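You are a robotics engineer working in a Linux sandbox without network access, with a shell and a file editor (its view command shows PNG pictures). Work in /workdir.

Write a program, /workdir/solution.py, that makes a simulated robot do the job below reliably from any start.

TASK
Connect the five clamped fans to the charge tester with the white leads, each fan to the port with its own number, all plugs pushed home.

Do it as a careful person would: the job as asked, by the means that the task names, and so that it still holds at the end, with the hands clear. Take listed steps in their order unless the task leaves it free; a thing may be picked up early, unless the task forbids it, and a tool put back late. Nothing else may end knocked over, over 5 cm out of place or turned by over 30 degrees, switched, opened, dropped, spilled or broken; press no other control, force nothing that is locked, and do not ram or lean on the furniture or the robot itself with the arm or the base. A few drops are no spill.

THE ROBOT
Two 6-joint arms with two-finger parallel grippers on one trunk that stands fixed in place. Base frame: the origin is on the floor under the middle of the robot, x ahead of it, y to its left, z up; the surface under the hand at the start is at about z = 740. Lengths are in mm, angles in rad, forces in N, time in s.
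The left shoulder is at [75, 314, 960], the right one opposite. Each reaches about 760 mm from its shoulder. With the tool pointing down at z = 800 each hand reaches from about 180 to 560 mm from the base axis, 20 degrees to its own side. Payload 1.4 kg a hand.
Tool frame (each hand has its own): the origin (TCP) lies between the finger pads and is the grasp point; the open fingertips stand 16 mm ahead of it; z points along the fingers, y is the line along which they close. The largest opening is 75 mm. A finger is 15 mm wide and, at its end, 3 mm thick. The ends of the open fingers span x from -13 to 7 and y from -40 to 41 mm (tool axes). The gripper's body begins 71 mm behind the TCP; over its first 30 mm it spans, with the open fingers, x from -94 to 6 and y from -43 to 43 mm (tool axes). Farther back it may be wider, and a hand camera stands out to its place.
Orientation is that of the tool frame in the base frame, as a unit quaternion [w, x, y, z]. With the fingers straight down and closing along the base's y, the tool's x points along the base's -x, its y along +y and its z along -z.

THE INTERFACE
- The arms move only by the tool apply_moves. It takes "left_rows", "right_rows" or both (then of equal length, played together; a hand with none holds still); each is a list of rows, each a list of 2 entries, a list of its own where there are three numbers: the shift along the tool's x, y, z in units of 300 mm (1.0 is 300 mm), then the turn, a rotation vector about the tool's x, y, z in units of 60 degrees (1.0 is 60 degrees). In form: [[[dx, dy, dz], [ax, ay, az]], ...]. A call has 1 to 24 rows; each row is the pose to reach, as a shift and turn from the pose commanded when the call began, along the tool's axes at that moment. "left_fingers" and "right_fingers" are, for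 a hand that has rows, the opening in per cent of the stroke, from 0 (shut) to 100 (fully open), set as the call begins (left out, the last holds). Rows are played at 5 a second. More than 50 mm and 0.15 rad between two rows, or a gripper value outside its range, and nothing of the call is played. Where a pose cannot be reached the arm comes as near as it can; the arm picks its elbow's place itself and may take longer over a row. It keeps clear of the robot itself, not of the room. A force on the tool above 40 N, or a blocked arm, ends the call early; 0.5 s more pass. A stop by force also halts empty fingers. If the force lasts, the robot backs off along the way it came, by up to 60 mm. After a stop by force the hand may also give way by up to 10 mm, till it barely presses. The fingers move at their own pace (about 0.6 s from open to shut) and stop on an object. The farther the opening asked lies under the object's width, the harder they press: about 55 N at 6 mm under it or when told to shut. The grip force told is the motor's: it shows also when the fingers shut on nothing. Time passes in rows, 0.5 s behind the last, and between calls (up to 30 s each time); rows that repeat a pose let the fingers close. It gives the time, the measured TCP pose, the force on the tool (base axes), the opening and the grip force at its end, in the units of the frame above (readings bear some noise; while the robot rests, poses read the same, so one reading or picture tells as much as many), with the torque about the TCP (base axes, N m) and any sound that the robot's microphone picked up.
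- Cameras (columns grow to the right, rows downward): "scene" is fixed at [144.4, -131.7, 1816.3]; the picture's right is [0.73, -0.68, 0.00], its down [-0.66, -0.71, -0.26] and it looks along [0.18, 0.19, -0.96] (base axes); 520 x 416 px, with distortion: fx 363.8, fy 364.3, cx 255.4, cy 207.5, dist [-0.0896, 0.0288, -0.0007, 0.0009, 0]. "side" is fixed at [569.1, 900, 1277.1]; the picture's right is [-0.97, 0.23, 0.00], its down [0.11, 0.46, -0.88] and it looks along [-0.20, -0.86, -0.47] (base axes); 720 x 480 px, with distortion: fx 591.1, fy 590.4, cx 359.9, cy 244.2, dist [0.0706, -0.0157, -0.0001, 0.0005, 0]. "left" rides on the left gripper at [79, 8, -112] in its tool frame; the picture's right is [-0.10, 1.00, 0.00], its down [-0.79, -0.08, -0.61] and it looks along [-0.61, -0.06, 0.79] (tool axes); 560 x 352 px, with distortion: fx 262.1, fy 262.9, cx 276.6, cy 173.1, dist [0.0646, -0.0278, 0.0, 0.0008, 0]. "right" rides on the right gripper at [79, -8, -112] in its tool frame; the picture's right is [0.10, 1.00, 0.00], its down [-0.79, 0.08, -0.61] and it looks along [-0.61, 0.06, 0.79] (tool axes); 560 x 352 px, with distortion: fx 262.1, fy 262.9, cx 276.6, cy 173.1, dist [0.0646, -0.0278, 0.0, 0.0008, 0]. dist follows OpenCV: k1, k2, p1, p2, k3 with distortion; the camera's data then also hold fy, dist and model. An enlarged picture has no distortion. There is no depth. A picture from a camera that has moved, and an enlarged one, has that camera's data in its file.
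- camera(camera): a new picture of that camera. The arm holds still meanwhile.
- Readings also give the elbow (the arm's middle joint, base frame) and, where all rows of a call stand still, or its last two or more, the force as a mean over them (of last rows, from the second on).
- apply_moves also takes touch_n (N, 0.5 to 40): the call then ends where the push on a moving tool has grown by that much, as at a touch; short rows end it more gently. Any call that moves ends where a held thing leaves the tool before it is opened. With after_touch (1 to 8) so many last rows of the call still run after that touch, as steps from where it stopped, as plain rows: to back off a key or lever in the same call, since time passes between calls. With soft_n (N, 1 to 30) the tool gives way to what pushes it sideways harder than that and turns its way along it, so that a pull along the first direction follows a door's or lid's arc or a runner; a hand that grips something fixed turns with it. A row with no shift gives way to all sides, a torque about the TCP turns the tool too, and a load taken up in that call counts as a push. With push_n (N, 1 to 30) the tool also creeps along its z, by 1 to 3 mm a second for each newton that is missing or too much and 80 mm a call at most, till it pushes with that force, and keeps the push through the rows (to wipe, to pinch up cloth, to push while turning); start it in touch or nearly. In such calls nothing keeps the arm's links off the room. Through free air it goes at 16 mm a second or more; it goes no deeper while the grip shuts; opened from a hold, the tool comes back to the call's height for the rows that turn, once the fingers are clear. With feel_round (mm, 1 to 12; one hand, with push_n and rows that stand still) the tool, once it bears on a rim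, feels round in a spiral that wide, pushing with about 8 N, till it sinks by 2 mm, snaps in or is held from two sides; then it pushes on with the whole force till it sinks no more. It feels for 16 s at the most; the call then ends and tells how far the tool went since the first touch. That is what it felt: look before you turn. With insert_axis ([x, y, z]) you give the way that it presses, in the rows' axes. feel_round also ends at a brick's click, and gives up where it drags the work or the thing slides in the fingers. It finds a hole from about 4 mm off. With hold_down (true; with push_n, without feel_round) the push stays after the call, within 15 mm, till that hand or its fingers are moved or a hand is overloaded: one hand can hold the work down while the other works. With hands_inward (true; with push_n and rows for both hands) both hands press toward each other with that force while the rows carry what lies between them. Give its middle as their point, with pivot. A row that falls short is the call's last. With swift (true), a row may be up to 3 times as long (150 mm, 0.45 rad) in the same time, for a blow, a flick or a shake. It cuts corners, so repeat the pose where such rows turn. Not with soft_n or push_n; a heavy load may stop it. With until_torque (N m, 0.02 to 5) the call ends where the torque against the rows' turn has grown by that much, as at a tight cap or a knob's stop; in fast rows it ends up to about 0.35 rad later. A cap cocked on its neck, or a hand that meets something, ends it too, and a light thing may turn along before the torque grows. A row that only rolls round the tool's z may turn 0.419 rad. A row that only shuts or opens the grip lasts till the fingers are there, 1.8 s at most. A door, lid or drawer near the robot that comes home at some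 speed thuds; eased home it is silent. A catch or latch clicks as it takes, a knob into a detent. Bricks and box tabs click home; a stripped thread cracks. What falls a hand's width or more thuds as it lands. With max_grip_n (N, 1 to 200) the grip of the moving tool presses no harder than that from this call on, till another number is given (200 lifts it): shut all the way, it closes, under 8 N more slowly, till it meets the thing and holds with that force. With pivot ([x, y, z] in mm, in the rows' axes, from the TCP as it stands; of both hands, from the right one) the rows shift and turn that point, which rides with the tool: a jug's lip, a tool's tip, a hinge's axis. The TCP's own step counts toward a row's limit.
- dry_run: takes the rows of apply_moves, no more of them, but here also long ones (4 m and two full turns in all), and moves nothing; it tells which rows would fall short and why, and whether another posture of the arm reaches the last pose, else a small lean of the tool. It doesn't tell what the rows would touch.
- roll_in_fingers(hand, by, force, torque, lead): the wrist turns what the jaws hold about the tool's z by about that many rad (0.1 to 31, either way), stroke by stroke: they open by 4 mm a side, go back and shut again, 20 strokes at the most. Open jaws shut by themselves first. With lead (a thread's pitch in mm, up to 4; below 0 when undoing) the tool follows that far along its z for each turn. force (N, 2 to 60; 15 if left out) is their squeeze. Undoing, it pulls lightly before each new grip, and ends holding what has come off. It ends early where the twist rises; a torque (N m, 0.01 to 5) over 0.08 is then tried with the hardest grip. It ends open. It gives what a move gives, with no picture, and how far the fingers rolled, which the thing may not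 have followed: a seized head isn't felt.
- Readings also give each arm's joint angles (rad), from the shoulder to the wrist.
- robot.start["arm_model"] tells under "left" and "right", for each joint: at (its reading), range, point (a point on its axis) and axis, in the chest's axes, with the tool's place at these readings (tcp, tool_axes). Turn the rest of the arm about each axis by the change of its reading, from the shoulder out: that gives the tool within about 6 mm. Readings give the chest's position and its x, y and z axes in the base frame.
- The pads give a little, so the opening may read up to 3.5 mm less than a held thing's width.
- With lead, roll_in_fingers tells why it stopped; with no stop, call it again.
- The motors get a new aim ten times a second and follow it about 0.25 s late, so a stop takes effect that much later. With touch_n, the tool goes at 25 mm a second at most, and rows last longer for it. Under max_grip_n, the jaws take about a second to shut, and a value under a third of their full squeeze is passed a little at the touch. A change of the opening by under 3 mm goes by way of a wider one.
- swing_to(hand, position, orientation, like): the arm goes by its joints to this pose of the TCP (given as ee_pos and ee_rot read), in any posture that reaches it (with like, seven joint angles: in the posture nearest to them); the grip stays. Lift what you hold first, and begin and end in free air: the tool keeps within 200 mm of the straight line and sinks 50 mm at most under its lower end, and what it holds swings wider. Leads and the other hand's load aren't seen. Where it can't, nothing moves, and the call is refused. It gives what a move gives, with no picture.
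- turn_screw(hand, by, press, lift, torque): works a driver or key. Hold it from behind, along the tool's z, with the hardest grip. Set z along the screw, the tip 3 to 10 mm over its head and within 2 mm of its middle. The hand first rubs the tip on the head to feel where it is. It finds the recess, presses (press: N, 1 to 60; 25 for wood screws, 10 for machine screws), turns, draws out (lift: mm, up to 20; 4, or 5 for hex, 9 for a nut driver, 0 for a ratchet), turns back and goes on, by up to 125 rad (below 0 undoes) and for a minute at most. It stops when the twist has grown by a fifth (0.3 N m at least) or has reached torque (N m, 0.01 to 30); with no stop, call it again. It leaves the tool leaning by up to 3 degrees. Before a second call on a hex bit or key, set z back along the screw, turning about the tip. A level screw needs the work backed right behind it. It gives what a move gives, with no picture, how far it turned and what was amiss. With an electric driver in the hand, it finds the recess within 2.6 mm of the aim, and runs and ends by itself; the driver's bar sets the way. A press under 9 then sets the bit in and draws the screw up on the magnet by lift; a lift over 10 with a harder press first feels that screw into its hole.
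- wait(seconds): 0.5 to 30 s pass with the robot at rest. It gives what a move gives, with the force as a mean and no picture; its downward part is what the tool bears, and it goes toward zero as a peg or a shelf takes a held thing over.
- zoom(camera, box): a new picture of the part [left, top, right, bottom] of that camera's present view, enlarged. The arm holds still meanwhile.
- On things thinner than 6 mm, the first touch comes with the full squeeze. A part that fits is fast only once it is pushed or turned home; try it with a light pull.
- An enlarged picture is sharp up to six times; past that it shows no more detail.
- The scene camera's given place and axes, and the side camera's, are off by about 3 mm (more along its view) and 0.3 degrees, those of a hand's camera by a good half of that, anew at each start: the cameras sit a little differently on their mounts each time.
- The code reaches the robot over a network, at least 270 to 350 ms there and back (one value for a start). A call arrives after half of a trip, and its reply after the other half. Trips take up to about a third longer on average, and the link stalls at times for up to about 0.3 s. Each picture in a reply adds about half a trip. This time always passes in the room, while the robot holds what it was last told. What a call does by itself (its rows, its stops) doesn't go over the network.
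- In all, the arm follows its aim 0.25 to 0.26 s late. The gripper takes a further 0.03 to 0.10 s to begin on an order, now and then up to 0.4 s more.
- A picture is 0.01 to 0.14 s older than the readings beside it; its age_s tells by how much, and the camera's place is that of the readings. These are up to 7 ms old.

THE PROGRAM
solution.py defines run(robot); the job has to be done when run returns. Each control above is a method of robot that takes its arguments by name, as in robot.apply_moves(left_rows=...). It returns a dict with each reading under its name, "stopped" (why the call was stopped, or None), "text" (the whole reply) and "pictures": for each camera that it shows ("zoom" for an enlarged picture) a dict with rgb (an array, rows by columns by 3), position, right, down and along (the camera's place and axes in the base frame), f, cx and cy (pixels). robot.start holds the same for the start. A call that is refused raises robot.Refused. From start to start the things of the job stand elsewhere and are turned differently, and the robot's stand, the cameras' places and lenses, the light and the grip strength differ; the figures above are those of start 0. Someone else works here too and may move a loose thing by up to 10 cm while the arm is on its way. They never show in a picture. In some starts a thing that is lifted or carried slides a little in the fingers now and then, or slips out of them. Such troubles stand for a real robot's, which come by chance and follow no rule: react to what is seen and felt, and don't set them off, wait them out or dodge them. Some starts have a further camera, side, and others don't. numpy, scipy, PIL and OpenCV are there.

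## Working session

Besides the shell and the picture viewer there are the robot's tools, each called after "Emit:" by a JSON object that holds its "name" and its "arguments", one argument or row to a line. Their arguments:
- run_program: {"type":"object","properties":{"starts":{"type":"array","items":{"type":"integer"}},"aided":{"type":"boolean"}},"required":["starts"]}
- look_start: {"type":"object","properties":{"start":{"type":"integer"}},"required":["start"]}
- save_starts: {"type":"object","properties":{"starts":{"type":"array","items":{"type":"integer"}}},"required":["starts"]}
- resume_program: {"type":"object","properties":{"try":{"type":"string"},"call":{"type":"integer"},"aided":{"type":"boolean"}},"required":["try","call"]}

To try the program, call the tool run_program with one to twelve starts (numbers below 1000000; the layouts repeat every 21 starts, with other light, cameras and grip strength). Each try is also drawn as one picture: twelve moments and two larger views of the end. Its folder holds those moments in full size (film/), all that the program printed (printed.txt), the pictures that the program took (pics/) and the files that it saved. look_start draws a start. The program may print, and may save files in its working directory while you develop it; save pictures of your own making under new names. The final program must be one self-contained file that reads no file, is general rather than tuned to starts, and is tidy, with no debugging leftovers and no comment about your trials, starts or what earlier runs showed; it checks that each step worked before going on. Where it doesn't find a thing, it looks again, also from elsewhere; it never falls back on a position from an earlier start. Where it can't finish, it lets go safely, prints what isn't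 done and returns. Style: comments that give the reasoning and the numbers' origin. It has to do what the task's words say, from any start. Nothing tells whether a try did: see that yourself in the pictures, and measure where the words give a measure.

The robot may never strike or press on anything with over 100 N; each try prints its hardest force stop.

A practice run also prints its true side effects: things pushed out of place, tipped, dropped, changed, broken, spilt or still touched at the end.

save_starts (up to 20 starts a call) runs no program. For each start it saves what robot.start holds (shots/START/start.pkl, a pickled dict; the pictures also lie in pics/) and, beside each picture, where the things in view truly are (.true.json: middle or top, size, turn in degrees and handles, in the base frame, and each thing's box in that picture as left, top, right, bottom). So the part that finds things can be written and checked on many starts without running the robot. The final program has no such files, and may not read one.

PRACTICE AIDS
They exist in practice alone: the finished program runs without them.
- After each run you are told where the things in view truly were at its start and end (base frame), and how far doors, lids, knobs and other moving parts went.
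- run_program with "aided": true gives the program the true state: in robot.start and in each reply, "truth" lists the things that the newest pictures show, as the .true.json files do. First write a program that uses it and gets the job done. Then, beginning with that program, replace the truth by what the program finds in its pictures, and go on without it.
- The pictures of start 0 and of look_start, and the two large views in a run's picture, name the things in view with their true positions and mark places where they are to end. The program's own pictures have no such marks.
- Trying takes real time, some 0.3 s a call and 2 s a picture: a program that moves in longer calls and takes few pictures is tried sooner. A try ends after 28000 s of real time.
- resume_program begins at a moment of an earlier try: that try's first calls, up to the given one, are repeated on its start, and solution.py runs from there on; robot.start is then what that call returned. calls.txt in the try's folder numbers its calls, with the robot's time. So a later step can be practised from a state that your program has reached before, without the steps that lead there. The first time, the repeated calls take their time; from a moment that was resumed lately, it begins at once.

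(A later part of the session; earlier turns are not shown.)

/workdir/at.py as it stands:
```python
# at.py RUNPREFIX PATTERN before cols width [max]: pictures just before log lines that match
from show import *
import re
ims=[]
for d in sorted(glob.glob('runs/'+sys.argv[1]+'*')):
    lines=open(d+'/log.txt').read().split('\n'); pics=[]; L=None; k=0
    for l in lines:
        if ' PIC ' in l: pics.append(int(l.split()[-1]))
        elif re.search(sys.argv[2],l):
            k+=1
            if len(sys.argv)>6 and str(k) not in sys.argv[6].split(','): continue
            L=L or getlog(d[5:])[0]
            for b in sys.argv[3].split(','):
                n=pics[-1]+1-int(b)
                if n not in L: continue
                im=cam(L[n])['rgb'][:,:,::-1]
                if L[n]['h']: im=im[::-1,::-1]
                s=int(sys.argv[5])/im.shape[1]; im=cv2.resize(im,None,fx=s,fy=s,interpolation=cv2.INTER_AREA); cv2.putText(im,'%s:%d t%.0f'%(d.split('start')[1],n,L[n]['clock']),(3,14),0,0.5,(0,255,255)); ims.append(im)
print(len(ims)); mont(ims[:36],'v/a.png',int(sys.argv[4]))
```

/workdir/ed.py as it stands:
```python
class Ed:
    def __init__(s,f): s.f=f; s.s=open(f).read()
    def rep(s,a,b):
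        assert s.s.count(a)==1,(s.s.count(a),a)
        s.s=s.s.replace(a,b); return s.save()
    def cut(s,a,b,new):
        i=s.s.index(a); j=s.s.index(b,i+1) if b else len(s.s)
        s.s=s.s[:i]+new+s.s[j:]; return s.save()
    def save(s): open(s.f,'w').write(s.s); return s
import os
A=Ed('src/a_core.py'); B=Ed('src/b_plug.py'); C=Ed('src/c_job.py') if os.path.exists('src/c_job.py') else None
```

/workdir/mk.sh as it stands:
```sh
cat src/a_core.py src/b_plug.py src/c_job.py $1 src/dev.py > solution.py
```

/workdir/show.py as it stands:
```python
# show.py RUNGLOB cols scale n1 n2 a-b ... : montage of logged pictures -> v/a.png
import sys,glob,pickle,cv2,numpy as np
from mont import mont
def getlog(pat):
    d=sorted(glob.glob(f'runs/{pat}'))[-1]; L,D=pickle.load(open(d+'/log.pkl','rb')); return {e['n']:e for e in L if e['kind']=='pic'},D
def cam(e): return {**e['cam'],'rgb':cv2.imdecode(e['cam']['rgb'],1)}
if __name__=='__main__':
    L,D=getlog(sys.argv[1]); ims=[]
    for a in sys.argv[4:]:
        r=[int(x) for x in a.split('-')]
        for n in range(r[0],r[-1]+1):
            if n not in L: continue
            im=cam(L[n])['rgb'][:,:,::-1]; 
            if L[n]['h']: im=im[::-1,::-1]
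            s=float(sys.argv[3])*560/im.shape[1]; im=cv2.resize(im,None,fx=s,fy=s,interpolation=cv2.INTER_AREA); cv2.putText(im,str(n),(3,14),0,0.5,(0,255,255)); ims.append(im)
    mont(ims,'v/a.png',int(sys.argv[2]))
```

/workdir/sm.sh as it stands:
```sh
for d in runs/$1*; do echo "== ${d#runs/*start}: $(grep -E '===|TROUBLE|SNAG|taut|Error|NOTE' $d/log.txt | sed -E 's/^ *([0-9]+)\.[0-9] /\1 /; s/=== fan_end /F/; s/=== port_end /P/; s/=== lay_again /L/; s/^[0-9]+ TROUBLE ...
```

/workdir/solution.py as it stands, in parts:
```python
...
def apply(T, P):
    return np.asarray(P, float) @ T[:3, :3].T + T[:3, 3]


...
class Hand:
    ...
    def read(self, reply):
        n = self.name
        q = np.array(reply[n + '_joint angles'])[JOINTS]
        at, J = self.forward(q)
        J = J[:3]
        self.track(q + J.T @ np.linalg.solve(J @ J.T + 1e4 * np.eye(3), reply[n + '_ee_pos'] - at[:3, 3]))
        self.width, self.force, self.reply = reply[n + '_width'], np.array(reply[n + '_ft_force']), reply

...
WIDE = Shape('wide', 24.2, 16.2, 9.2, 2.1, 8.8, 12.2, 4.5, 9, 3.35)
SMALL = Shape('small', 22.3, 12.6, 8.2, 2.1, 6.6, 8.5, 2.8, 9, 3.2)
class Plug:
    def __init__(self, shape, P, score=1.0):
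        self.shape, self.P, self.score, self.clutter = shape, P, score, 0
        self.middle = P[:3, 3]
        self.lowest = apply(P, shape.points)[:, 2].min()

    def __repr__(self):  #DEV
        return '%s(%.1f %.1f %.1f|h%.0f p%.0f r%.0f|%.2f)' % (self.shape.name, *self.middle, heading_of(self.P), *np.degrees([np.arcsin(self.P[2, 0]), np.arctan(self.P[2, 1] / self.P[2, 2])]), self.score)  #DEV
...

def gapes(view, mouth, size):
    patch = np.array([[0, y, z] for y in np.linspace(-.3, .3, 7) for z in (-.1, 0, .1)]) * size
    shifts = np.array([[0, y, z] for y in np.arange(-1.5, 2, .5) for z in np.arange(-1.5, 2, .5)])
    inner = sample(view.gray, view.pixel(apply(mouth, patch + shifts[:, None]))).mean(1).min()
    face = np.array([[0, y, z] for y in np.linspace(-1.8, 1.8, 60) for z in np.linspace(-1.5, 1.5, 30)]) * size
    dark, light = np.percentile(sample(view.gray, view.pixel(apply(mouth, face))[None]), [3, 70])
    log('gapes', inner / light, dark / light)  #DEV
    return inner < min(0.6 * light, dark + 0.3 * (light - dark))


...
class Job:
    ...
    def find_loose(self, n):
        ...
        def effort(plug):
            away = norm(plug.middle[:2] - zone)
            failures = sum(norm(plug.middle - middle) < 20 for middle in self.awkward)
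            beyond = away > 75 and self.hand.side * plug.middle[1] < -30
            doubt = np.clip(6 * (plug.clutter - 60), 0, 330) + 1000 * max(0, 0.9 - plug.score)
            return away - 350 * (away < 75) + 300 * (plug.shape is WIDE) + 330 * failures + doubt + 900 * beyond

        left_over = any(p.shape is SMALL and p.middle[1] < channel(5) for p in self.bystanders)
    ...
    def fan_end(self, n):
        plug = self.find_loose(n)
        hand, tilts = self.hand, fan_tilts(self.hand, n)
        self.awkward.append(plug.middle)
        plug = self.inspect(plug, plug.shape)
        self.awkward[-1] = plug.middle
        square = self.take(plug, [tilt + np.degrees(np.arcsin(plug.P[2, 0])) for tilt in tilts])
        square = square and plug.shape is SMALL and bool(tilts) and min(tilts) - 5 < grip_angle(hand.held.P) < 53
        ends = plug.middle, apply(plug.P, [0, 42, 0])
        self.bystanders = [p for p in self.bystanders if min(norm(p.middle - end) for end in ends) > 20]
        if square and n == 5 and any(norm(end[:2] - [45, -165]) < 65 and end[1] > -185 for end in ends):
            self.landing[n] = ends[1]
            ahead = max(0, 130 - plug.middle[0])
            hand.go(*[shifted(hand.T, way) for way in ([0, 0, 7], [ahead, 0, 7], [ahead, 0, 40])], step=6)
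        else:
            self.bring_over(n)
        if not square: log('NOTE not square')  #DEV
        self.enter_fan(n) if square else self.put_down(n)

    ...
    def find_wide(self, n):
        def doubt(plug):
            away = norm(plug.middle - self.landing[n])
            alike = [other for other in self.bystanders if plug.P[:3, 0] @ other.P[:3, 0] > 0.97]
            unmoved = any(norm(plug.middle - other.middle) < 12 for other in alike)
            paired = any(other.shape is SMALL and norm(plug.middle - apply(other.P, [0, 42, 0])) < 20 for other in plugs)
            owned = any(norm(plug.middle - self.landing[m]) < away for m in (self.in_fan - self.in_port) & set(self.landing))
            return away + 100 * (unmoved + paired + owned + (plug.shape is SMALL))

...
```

Emit:
{"name": "run_program", "arguments": {
  "starts": [0,21,42,63,84,105,126]
}}

```text
start 0: the program ran to its end; ended at 296 s after 143 calls; force stops 0; side effects: none; picture: runs/026_start0/film.png
truly, at the start (base frame, mm): charging lead middle [543.0, 265.0, 742.0]; wide plug middle [603.0, 335.0, 744.0], turned -54.0 degrees; small plug middle [628.0, 301.0, 744.0], turned -54.0 degrees; charging lead middle [449.0, 347.0, 742.0]; wide plug middle [538.0, 374.0, 744.0], turned -86.0 degrees; small plug middle [541.0, 332.0, 744.0], turned -86.0 degrees; charging lead middle [355.0, 238.0, 742.0]; wide plug middle [424.0, 300.0, 744.0], turned -61.0 degrees; small plug middle [444.0, 263.0, 744.0], turned -61.0 degrees; charging lead middle [437.0, -157.0, 757.0]; wide plug middle [464.0, -85.0, 744.0], turned -104.0 degrees; small plug middle [455.0, -125.0, 745.0], turned -104.0 degrees; charging lead middle [521.0, -167.0, 742.0]; wide plug middle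 [610.0, -195.0, 744.0], turned -121.0 degrees; small plug middle [588.0, -231.0, 744.0], turned -121.0 degrees
truly, at the end (base frame, mm): charging lead middle [543.0, 265.0, 742.0]; wide plug middle [603.0, 335.0, 744.0], turned -54.0 degrees; small plug middle [628.0, 301.0, 744.0], turned -54.0 degrees; charging lead middle [449.0, 347.0, 742.0]; wide plug middle [538.0, 374.0, 744.0], turned -86.0 degrees; small plug middle [541.0, 332.0, 744.0], turned -86.0 degrees; charging lead middle [355.0, 238.0, 742.0]; wide plug middle [424.0, 300.0, 744.0], turned -61.0 degrees; small plug middle [444.0, 263.0, 744.0], turned -61.0 degrees; charging lead middle [456.0, -144.0, 778.0]; wide plug middle [396.0, -120.0, 786.0], turned -90.0 degrees; small plug middle [563.0, -120.0, 791.0], turned -90.0 degrees; charging lead middle [452.0, -55.0, 781.0]; wide plug middle [497.0, 3.0, 748.0], turned -76.0 degrees; small plug middle [563.0, -50.0, 790.0], turned -90.0 degrees

start 21: the program ran to its end; ended at 660 s after 331 calls; force stops 0; side effects: none; picture: runs/026_start21/film.png
truly, at the start (base frame, mm): charging lead middle [543.0, 265.0, 742.0]; wide plug middle [603.0, 335.0, 744.0], turned -54.0 degrees; small plug middle [628.0, 301.0, 744.0], turned -54.0 degrees; charging lead middle [450.0, 347.0, 742.0]; wide plug middle [538.0, 374.0, 744.0], turned -86.0 degrees; small plug middle [541.0, 332.0, 744.0], turned -86.0 degrees; charging lead middle [355.0, 238.0, 742.0]; wide plug middle [424.0, 300.0, 744.0], turned -61.0 degrees; small plug middle [444.0, 263.0, 744.0], turned -61.0 degrees; charging lead middle [437.0, -157.0, 757.0]; wide plug middle [464.0, -85.0, 744.0], turned -104.0 degrees; small plug middle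 [455.0, -125.0, 745.0], turned -104.0 degrees; charging lead middle [521.0, -167.0, 742.0]; small plug middle [588.0, -231.0, 744.0], turned -121.0 degrees
truly, at the end (base frame, mm): charging lead middle [543.0, 265.0, 742.0]; wide plug middle [603.0, 335.0, 744.0], turned -54.0 degrees; small plug middle [628.0, 301.0, 744.0], turned -54.0 degrees; charging lead middle [450.0, 347.0, 742.0]; wide plug middle [538.0, 374.0, 744.0], turned -86.0 degrees; small plug middle [541.0, 332.0, 744.0], turned -86.0 degrees; charging lead middle [355.0, 238.0, 742.0]; wide plug middle [424.0, 300.0, 744.0], turned -61.0 degrees; small plug middle [444.0, 263.0, 744.0], turned -61.0 degrees; charging lead middle [474.0, -230.0, 765.0]; wide plug middle [427.0, -285.0, 748.0], turned 178.0 degrees; small plug middle [438.0, -134.0, 746.0], turned -20.0 degrees; charging lead middle [446.0, -161.0, 807.0]; wide plug middle [396.0, -120.0, 786.0], turned -89.0 degrees; small plug middle [563.0, -120.0, 790.0], turned -90.0 degrees
Not done: no plug is home in fan 1 or port 1 (it did not stay in).
Not done: no plug is home in fan 2 or port 2 (it did not stay in).
Not done: no plug is home in fan 3 or port 3 (it did not stay in).
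Not done: no plug is home in fan 4 or port 4 (the small plug is not where it was seen).

start 42: the program ran to its end; ended at 305 s after 152 calls; force stops 0; side effects: none; picture: runs/026_start42/film.png
truly, at the start (base frame, mm): charging lead middle [543.0, 265.0, 742.0]; wide plug middle [603.0, 335.0, 744.0], turned -54.0 degrees; small plug middle [628.0, 301.0, 744.0], turned -54.0 degrees; charging lead middle [450.0, 347.0, 742.0]; wide plug middle [538.0, 374.0, 744.0], turned -86.0 degrees; small plug middle [541.0, 332.0, 744.0], turned -86.0 degrees; charging lead middle [355.0, 238.0, 742.0]; wide plug middle [424.0, 300.0, 744.0], turned -61.0 degrees; small plug middle [444.0, 263.0, 744.0], turned -61.0 degrees; charging lead middle [437.0, -157.0, 757.0]; wide plug middle [464.0, -85.0, 744.0], turned -104.0 degrees; small plug middle [455.0, -125.0, 745.0], turned -104.0 degrees; charging lead middle [521.0, -167.0, 742.0]; wide plug middle [610.0, -195.0, 744.0], turned -121.0 degrees; small plug middle [588.0, -231.0, 744.0], turned -121.0 degrees
truly, at the end (base frame, mm): charging lead middle [543.0, 265.0, 742.0]; wide plug middle [603.0, 335.0, 744.0], turned -54.0 degrees; small plug middle [628.0, 301.0, 744.0], turned -54.0 degrees; charging lead middle [450.0, 347.0, 742.0]; wide plug middle [538.0, 374.0, 744.0], turned -86.0 degrees; small plug middle [541.0, 332.0, 744.0], turned -86.0 degrees; charging lead middle [355.0, 238.0, 742.0]; wide plug middle [424.0, 300.0, 744.0], turned -61.0 degrees; small plug middle [444.0, 263.0, 744.0], turned -61.0 degrees; charging lead middle [456.0, -144.0, 778.0]; wide plug middle [396.0, -120.0, 786.0], turned -90.0 degrees; small plug middle [563.0, -120.0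, 791.0], turned -90.0 degrees; charging lead middle [452.0, -56.0, 781.0]; wide plug middle [494.0, 7.0, 749.0], turned -72.0 degrees; small plug middle [563.0, -50.0, 790.0], turned -90.0 degrees

start 63: the program ran to its end; ended at 295 s after 143 calls; force stops 0; side effects: none; picture: runs/026_start63/film.png
truly, at the start (base frame, mm): charging lead middle [543.0, 265.0, 742.0]; wide plug middle [603.0, 335.0, 744.0], turned -54.0 degrees; small plug middle [628.0, 301.0, 744.0], turned -54.0 degrees; charging lead middle [450.0, 347.0, 742.0]; wide plug middle [538.0, 374.0, 744.0], turned -86.0 degrees; small plug middle [541.0, 332.0, 744.0], turned -86.0 degrees; charging lead middle [355.0, 238.0, 742.0]; wide plug middle [424.0, 300.0, 744.0], turned -61.0 degrees; small plug middle [444.0, 263.0, 744.0], turned -61.0 degrees; charging lead middle [437.0, -157.0, 757.0]; wide plug middle [464.0, -85.0, 744.0], turned -104.0 degrees; small plug middle [455.0, -125.0, 745.0], turned -104.0 degrees; charging lead middle [521.0, -167.0, 742.0]; wide plug middle [610.0, -195.0, 744.0], turned -121.0 degrees; small plug middle [588.0, -231.0, 744.0], turned -121.0 degrees
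truly, at the end (base frame, mm): charging lead middle [543.0, 265.0, 742.0]; wide plug middle [603.0, 335.0, 744.0], turned -54.0 degrees; small plug middle [628.0, 301.0, 744.0], turned -54.0 degrees; charging lead middle [450.0, 347.0, 742.0]; wide plug middle [538.0, 374.0, 744.0], turned -86.0 degrees; small plug middle [541.0, 332.0, 744.0], turned -86.0 degrees; charging lead middle [355.0, 238.0, 742.0]; wide plug middle [424.0, 300.0, 744.0], turned -61.0 degrees; small plug middle [444.0, 263.0, 744.0], turned -61.0 degrees; charging lead middle [454.0, -146.0, 778.0]; wide plug middle [396.0, -120.0, 786.0], turned -90.0 degrees; small plug middle [563.0, -120.0, 790.0], turned -90.0 degrees; charging lead middle [452.0, -55.0, 780.0]; wide plug middle [494.0, 7.0, 749.0], turned -73.0 degrees; small plug middle [563.0, -50.0, 790.0], turned -90.0 degrees

start 84: the program ran to its end; ended at 610 s after 325 calls; force stops 0; side effects: none; picture: runs/026_start84/film.png
truly, at the start (base frame, mm): charging lead middle [543.0, 265.0, 742.0]; wide plug middle [603.0, 335.0, 744.0], turned -54.0 degrees; small plug middle [628.0, 301.0, 744.0], turned -54.0 degrees; charging lead middle [449.0, 347.0, 742.0]; wide plug middle [538.0, 374.0, 744.0], turned -86.0 degrees; small plug middle [541.0, 332.0, 744.0], turned -86.0 degrees; charging lead middle [355.0, 238.0, 742.0]; wide plug middle [424.0, 300.0, 744.0], turned -61.0 degrees; small plug middle [444.0, 263.0, 744.0], turned -61.0 degrees; charging lead middle [437.0, -157.0, 757.0]; wide plug middle [464.0, -85.0, 744.0], turned -104.0 degrees; small plug middle [455.0, -125.0, 745.0], turned -104.0 degrees; charging lead middle [521.0, -167.0, 742.0]; wide plug middle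 [610.0, -195.0, 744.0], turned -121.0 degrees; small plug middle [588.0, -231.0, 744.0], turned -121.0 degrees
truly, at the end (base frame, mm): charging lead middle [543.0, 265.0, 742.0]; wide plug middle [603.0, 335.0, 744.0], turned -54.0 degrees; small plug middle [628.0, 301.0, 744.0], turned -54.0 degrees; charging lead middle [449.0, 347.0, 742.0]; wide plug middle [538.0, 374.0, 744.0], turned -86.0 degrees; small plug middle [541.0, 332.0, 744.0], turned -86.0 degrees; charging lead middle [355.0, 238.0, 742.0]; wide plug middle [424.0, 300.0, 744.0], turned -61.0 degrees; small plug middle [444.0, 263.0, 744.0], turned -61.0 degrees; charging lead middle [460.0, -8.0, 763.0]; wide plug middle [523.0, 4.0, 753.0], turned 22.0 degrees; small plug middle [537.0, 32.0, 744.0], turned -58.0 degrees; charging lead middle [447.0, -162.0, 809.0]; wide plug middle [396.0, -120.0, 786.0], turned -90.0 degrees; small plug middle [563.0, -120.0, 790.0], turned -90.0 degrees
Not done: no plug is home in fan 1 or port 1 (it did not stay in).
Not done: no plug is home in fan 2 or port 2 (it did not stay in).
Not done: no plug is home in fan 3 or port 3 (it did not stay in).
Not done: no plug is home in fan 4 or port 4 (the wide plug is not where it was seen).

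start 105: the program ran to its end; ended at 309 s after 153 calls; force stops 0; side effects: none; picture: runs/026_start105/film.png
truly, at the start (base frame, mm): charging lead middle [543.0, 265.0, 742.0]; wide plug middle [603.0, 335.0, 744.0], turned -54.0 degrees; small plug middle [628.0, 301.0, 744.0], turned -54.0 degrees; charging lead middle [450.0, 347.0, 742.0]; wide plug middle [538.0, 374.0, 744.0], turned -86.0 degrees; small plug middle [541.0, 332.0, 744.0], turned -86.0 degrees; charging lead middle [355.0, 238.0, 742.0]; wide plug middle [424.0, 300.0, 744.0], turned -61.0 degrees; small plug middle [444.0, 263.0, 744.0], turned -61.0 degrees; charging lead middle [437.0, -157.0, 757.0]; wide plug middle [464.0, -85.0, 744.0], turned -104.0 degrees; small plug middle [455.0, -125.0, 745.0], turned -104.0 degrees; charging lead middle [521.0, -167.0, 742.0]; wide plug middle [610.0, -195.0, 744.0], turned -121.0 degrees; small plug middle [588.0, -231.0, 744.0], turned -121.0 degrees
truly, at the end (base frame, mm): charging lead middle [543.0, 265.0, 742.0]; wide plug middle [603.0, 335.0, 744.0], turned -54.0 degrees; small plug middle [628.0, 301.0, 744.0], turned -54.0 degrees; charging lead middle [450.0, 347.0, 742.0]; wide plug middle [538.0, 374.0, 744.0], turned -86.0 degrees; small plug middle [541.0, 332.0, 744.0], turned -86.0 degrees; charging lead middle [355.0, 238.0, 742.0]; wide plug middle [424.0, 300.0, 744.0], turned -61.0 degrees; small plug middle [444.0, 263.0, 744.0], turned -61.0 degrees; charging lead middle [455.0, -145.0, 777.0]; wide plug middle [396.0, -120.0, 786.0], turned -89.0 degrees; small plug middle [563.0, -120.0, 791.0], turned -90.0 degrees; charging lead middle [452.0, -55.0, 782.0]; wide plug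 middle [496.0, 5.0, 748.0], turned -75.0 degrees; small plug middle [563.0, -50.0, 791.0], turned -90.0 degrees

start 126: the program ran to its end; ended at 302 s after 142 calls; force stops 0; side effects: none; picture: runs/026_start126/film.png
truly, at the start (base frame, mm): charging lead middle [543.0, 265.0, 742.0]; wide plug middle [603.0, 335.0, 744.0], turned -54.0 degrees; small plug middle [628.0, 301.0, 744.0], turned -54.0 degrees; charging lead middle [450.0, 347.0, 742.0]; wide plug middle [538.0, 374.0, 744.0], turned -86.0 degrees; small plug middle [541.0, 332.0, 744.0], turned -86.0 degrees; charging lead middle [355.0, 238.0, 742.0]; wide plug middle [424.0, 300.0, 744.0], turned -61.0 degrees; small plug middle [444.0, 263.0, 744.0], turned -61.0 degrees; charging lead middle [437.0, -157.0, 757.0]; wide plug middle [464.0, -85.0, 744.0], turned -104.0 degrees; small plug middle [455.0, -125.0, 745.0], turned -104.0 degrees; charging lead middle [521.0, -167.0, 742.0]; wide plug middle [610.0, -195.0, 744.0], turned -121.0 degrees; small plug middle [588.0, -231.0, 744.0], turned -121.0 degrees
truly, at the end (base frame, mm): charging lead middle [543.0, 265.0, 742.0]; wide plug middle [603.0, 335.0, 744.0], turned -54.0 degrees; small plug middle [628.0, 301.0, 744.0], turned -54.0 degrees; charging lead middle [450.0, 347.0, 742.0]; wide plug middle [538.0, 374.0, 744.0], turned -86.0 degrees; small plug middle [541.0, 332.0, 744.0], turned -86.0 degrees; charging lead middle [355.0, 238.0, 742.0]; wide plug middle [424.0, 300.0, 744.0], turned -61.0 degrees; small plug middle [444.0, 263.0, 744.0], turned -61.0 degrees; charging lead middle [455.0, -145.0, 778.0]; wide plug middle [396.0, -120.0, 786.0], turned -90.0 degrees; small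 plug middle [563.0, -120.0, 791.0], turned -90.0 degrees; charging lead middle [451.0, -52.0, 781.0]; wide plug middle [496.0, 9.0, 748.0], turned -75.0 degrees; small plug middle [563.0, -50.0, 790.0], turned -90.0 degrees
```

```bash
cd /workdir; sh sm.sh 026 36 700; python3 at.py 026 ' take wide' 2 7 270 1; grep -h -m2 -E " take wide| hold small" runs/026_start{0,42,63,105,126}/log.txt | cut -c1-100
```

```text
== 0: 5 F5;102 P5;199 F4;295 P4;
== 105: 5 F5;107 P5;213 F4;308 P4;
== 126: 7 F5;101 P5;203 F4;301 P4;
== 21: 5 F5;*variant A;*lag -290 [-4. -6. -2.];*lag -320 [ -2. -15. -2.];*lag -350 [ -3. -35. -1.];94 SNAG 260.00 [ 6.8 -4.7 15.4];!lead is caught ;110 F5;!fingers cannot get at the small plu;140 F5;!fingers cannot get at the small plu;168 F5;261 P5;360 F4;!fingers stopped at 0.0 mm, which is;459 F4;*shape small(20.7 -310.0 -31.8|h-85 ;566 SNAG 375.00 [ 6.2 -16.9 106.1];!lead is caught ;583 F4;!small plug is not where it was seen;
== 42: 5 F5;103 P5;210 F4;304 P4;
== 63: 5 F5;105 P5;200 F4;295 P4;
== 84: 5 F5;*variant A;*lag -290 [0. 0. 1.];*lag -320 [ 2. -2. 1.];*lag -350 [ 2. -2. 0.];*lag -380 [ 1. -5. -0.];*lag -410 [-2. -3. -2.];*lag -440 [ 1. -3. 0.];*lag -470 [ -3. -12. 1.];*lag -500 [ -2. -26. 1.];*lag -530 [ -3. -48. 2.];111 SNAG 130.00 [ 12.4 -36. 21.1];!lead is caught ;125 F5;!fingers cannot get at the small plu;156 F5;246 P5;337 F4;!fingers cannot get at the small plu;397 F4;!wide plug is not where it was seen ;466 F4;*not square;
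7
  73.9 hold small(103.0 -137.2 18.5|h-0 p1 r2|0.98) [ 0.3  0.  14.3] 29.59 was [ 0.6  0.  14.4] 30.3
 111.8 take wide(99.1 -83.4 -26.3|h-47 p-19 r0|1.00) (False, 28, 1, 32.2, 0)
  74.5 hold small(102.0 -137.9 17.9|h0 p3 r1|1.00) [ 0.6 -0.  14.5] 27.99 was [ 0.3  0.  14.2] 30.19
 113.4 take wide(99.8 -83.1 -26.1|h-46 p-19 r1|1.00) (False, 28, 1, 32.2, 0)
  72.4 hold small(101.7 -138.3 14.9|h0 p2 r1|1.00) [ 2.8  0.  15.1] 32.09 was [ 1.5 -0.  14.1] 34.29
 116.0 take wide(101.6 -83.1 -25.9|h-47 p-19 r-0|1.00) (False, 28, 1, 32.2, 0)
  76.3 hold small(102.3 -138.7 17.4|h0 p3 r2|1.00) [ 1.5  0.  13.5] 27.93 was [ 0.8  0.  12.9] 30.11
 118.9 take wide(101.2 -83.6 -25.9|h-47 p-19 r0|1.00) (False, 28, 1, 32.2, 0)
  74.9 hold small(101.8 -137.7 17.7|h0 p1 r1|1.00) [ 0.6  0.  14.7] 29.95 was [ 0.5  0.  14.9] 30.39
 111.6 take wide(95.6 -84.3 -26.3|h-49 p-19 r0|1.00) (False, 28, 1, 32.2, 0)
```

View /workdir/v/a.png

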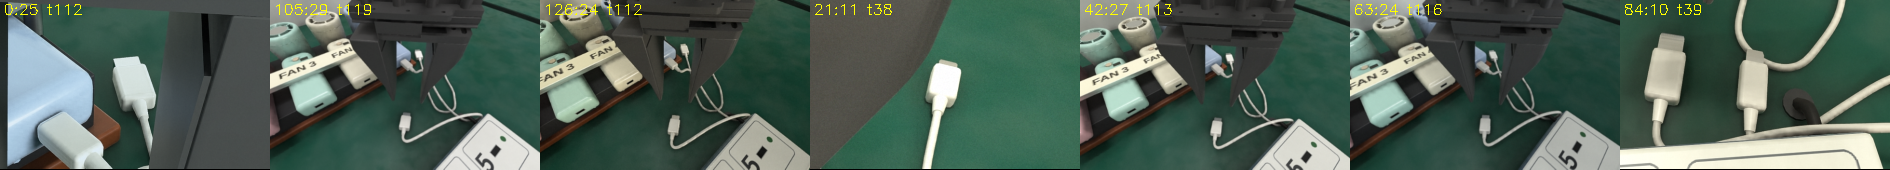

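```bash
cd /workdir && cat > e1.py <<'E'
from ed import *
B.rep("""        self.lowest = apply(P, shape.points)[:, 2].min()
""","""        self.lowest = apply(P, shape.points)[:, 2].min()
        self.ends = self.middle, apply(P, [0, 42 if shape is SMALL else -42, 0])
""")
C.rep("""        ends = plug.middle, apply(plug.P, [0, 42, 0])
""","")
C.rep("for end in ends) > 20]","for end in plug.ends) > 20]")
C.rep("""        if square and n == 5 and any(norm(end[:2] - [45, -165]) < 65 and end[1] > -185 for end in ends):
            self.landing[n] = ends[1]
""","""        if square and n == 5 and at_cord(plug):
            self.landing[n] = plug.ends[1]
""")
C.rep("norm(plug.middle - apply(other.P, [0, 42, 0])) < 20","norm(plug.middle - other.ends[1]) < 20")
C.rep("""def gapes(""","""def at_cord(plug):
    return any(norm(end[:2] - [45, -165]) < 65 and end[1] > -185 for end in plug.ends)


def gapes(""")
C.rep("""            away = norm(plug.middle[:2] - zone)
            failures""","""            away = min(norm(end[:2] - zone) for end in plug.ends)
            failures""")
C.rep("""            return away - 350 * (away < 75) + 300 * (plug.shape is WIDE) + 330 * failures + doubt + 900 * beyond
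""","""            detour = (plug.shape is WIDE) * (700 if at_cord(plug) else 300)
            return away - 350 * (away < 75) + detour + 330 * failures + doubt + 900 * beyond
""")
E
python3 e1.py; sh mk.sh; python3 -c "import ast;ast.parse(open('solution.py').read())"
```

```text
(no output)
```

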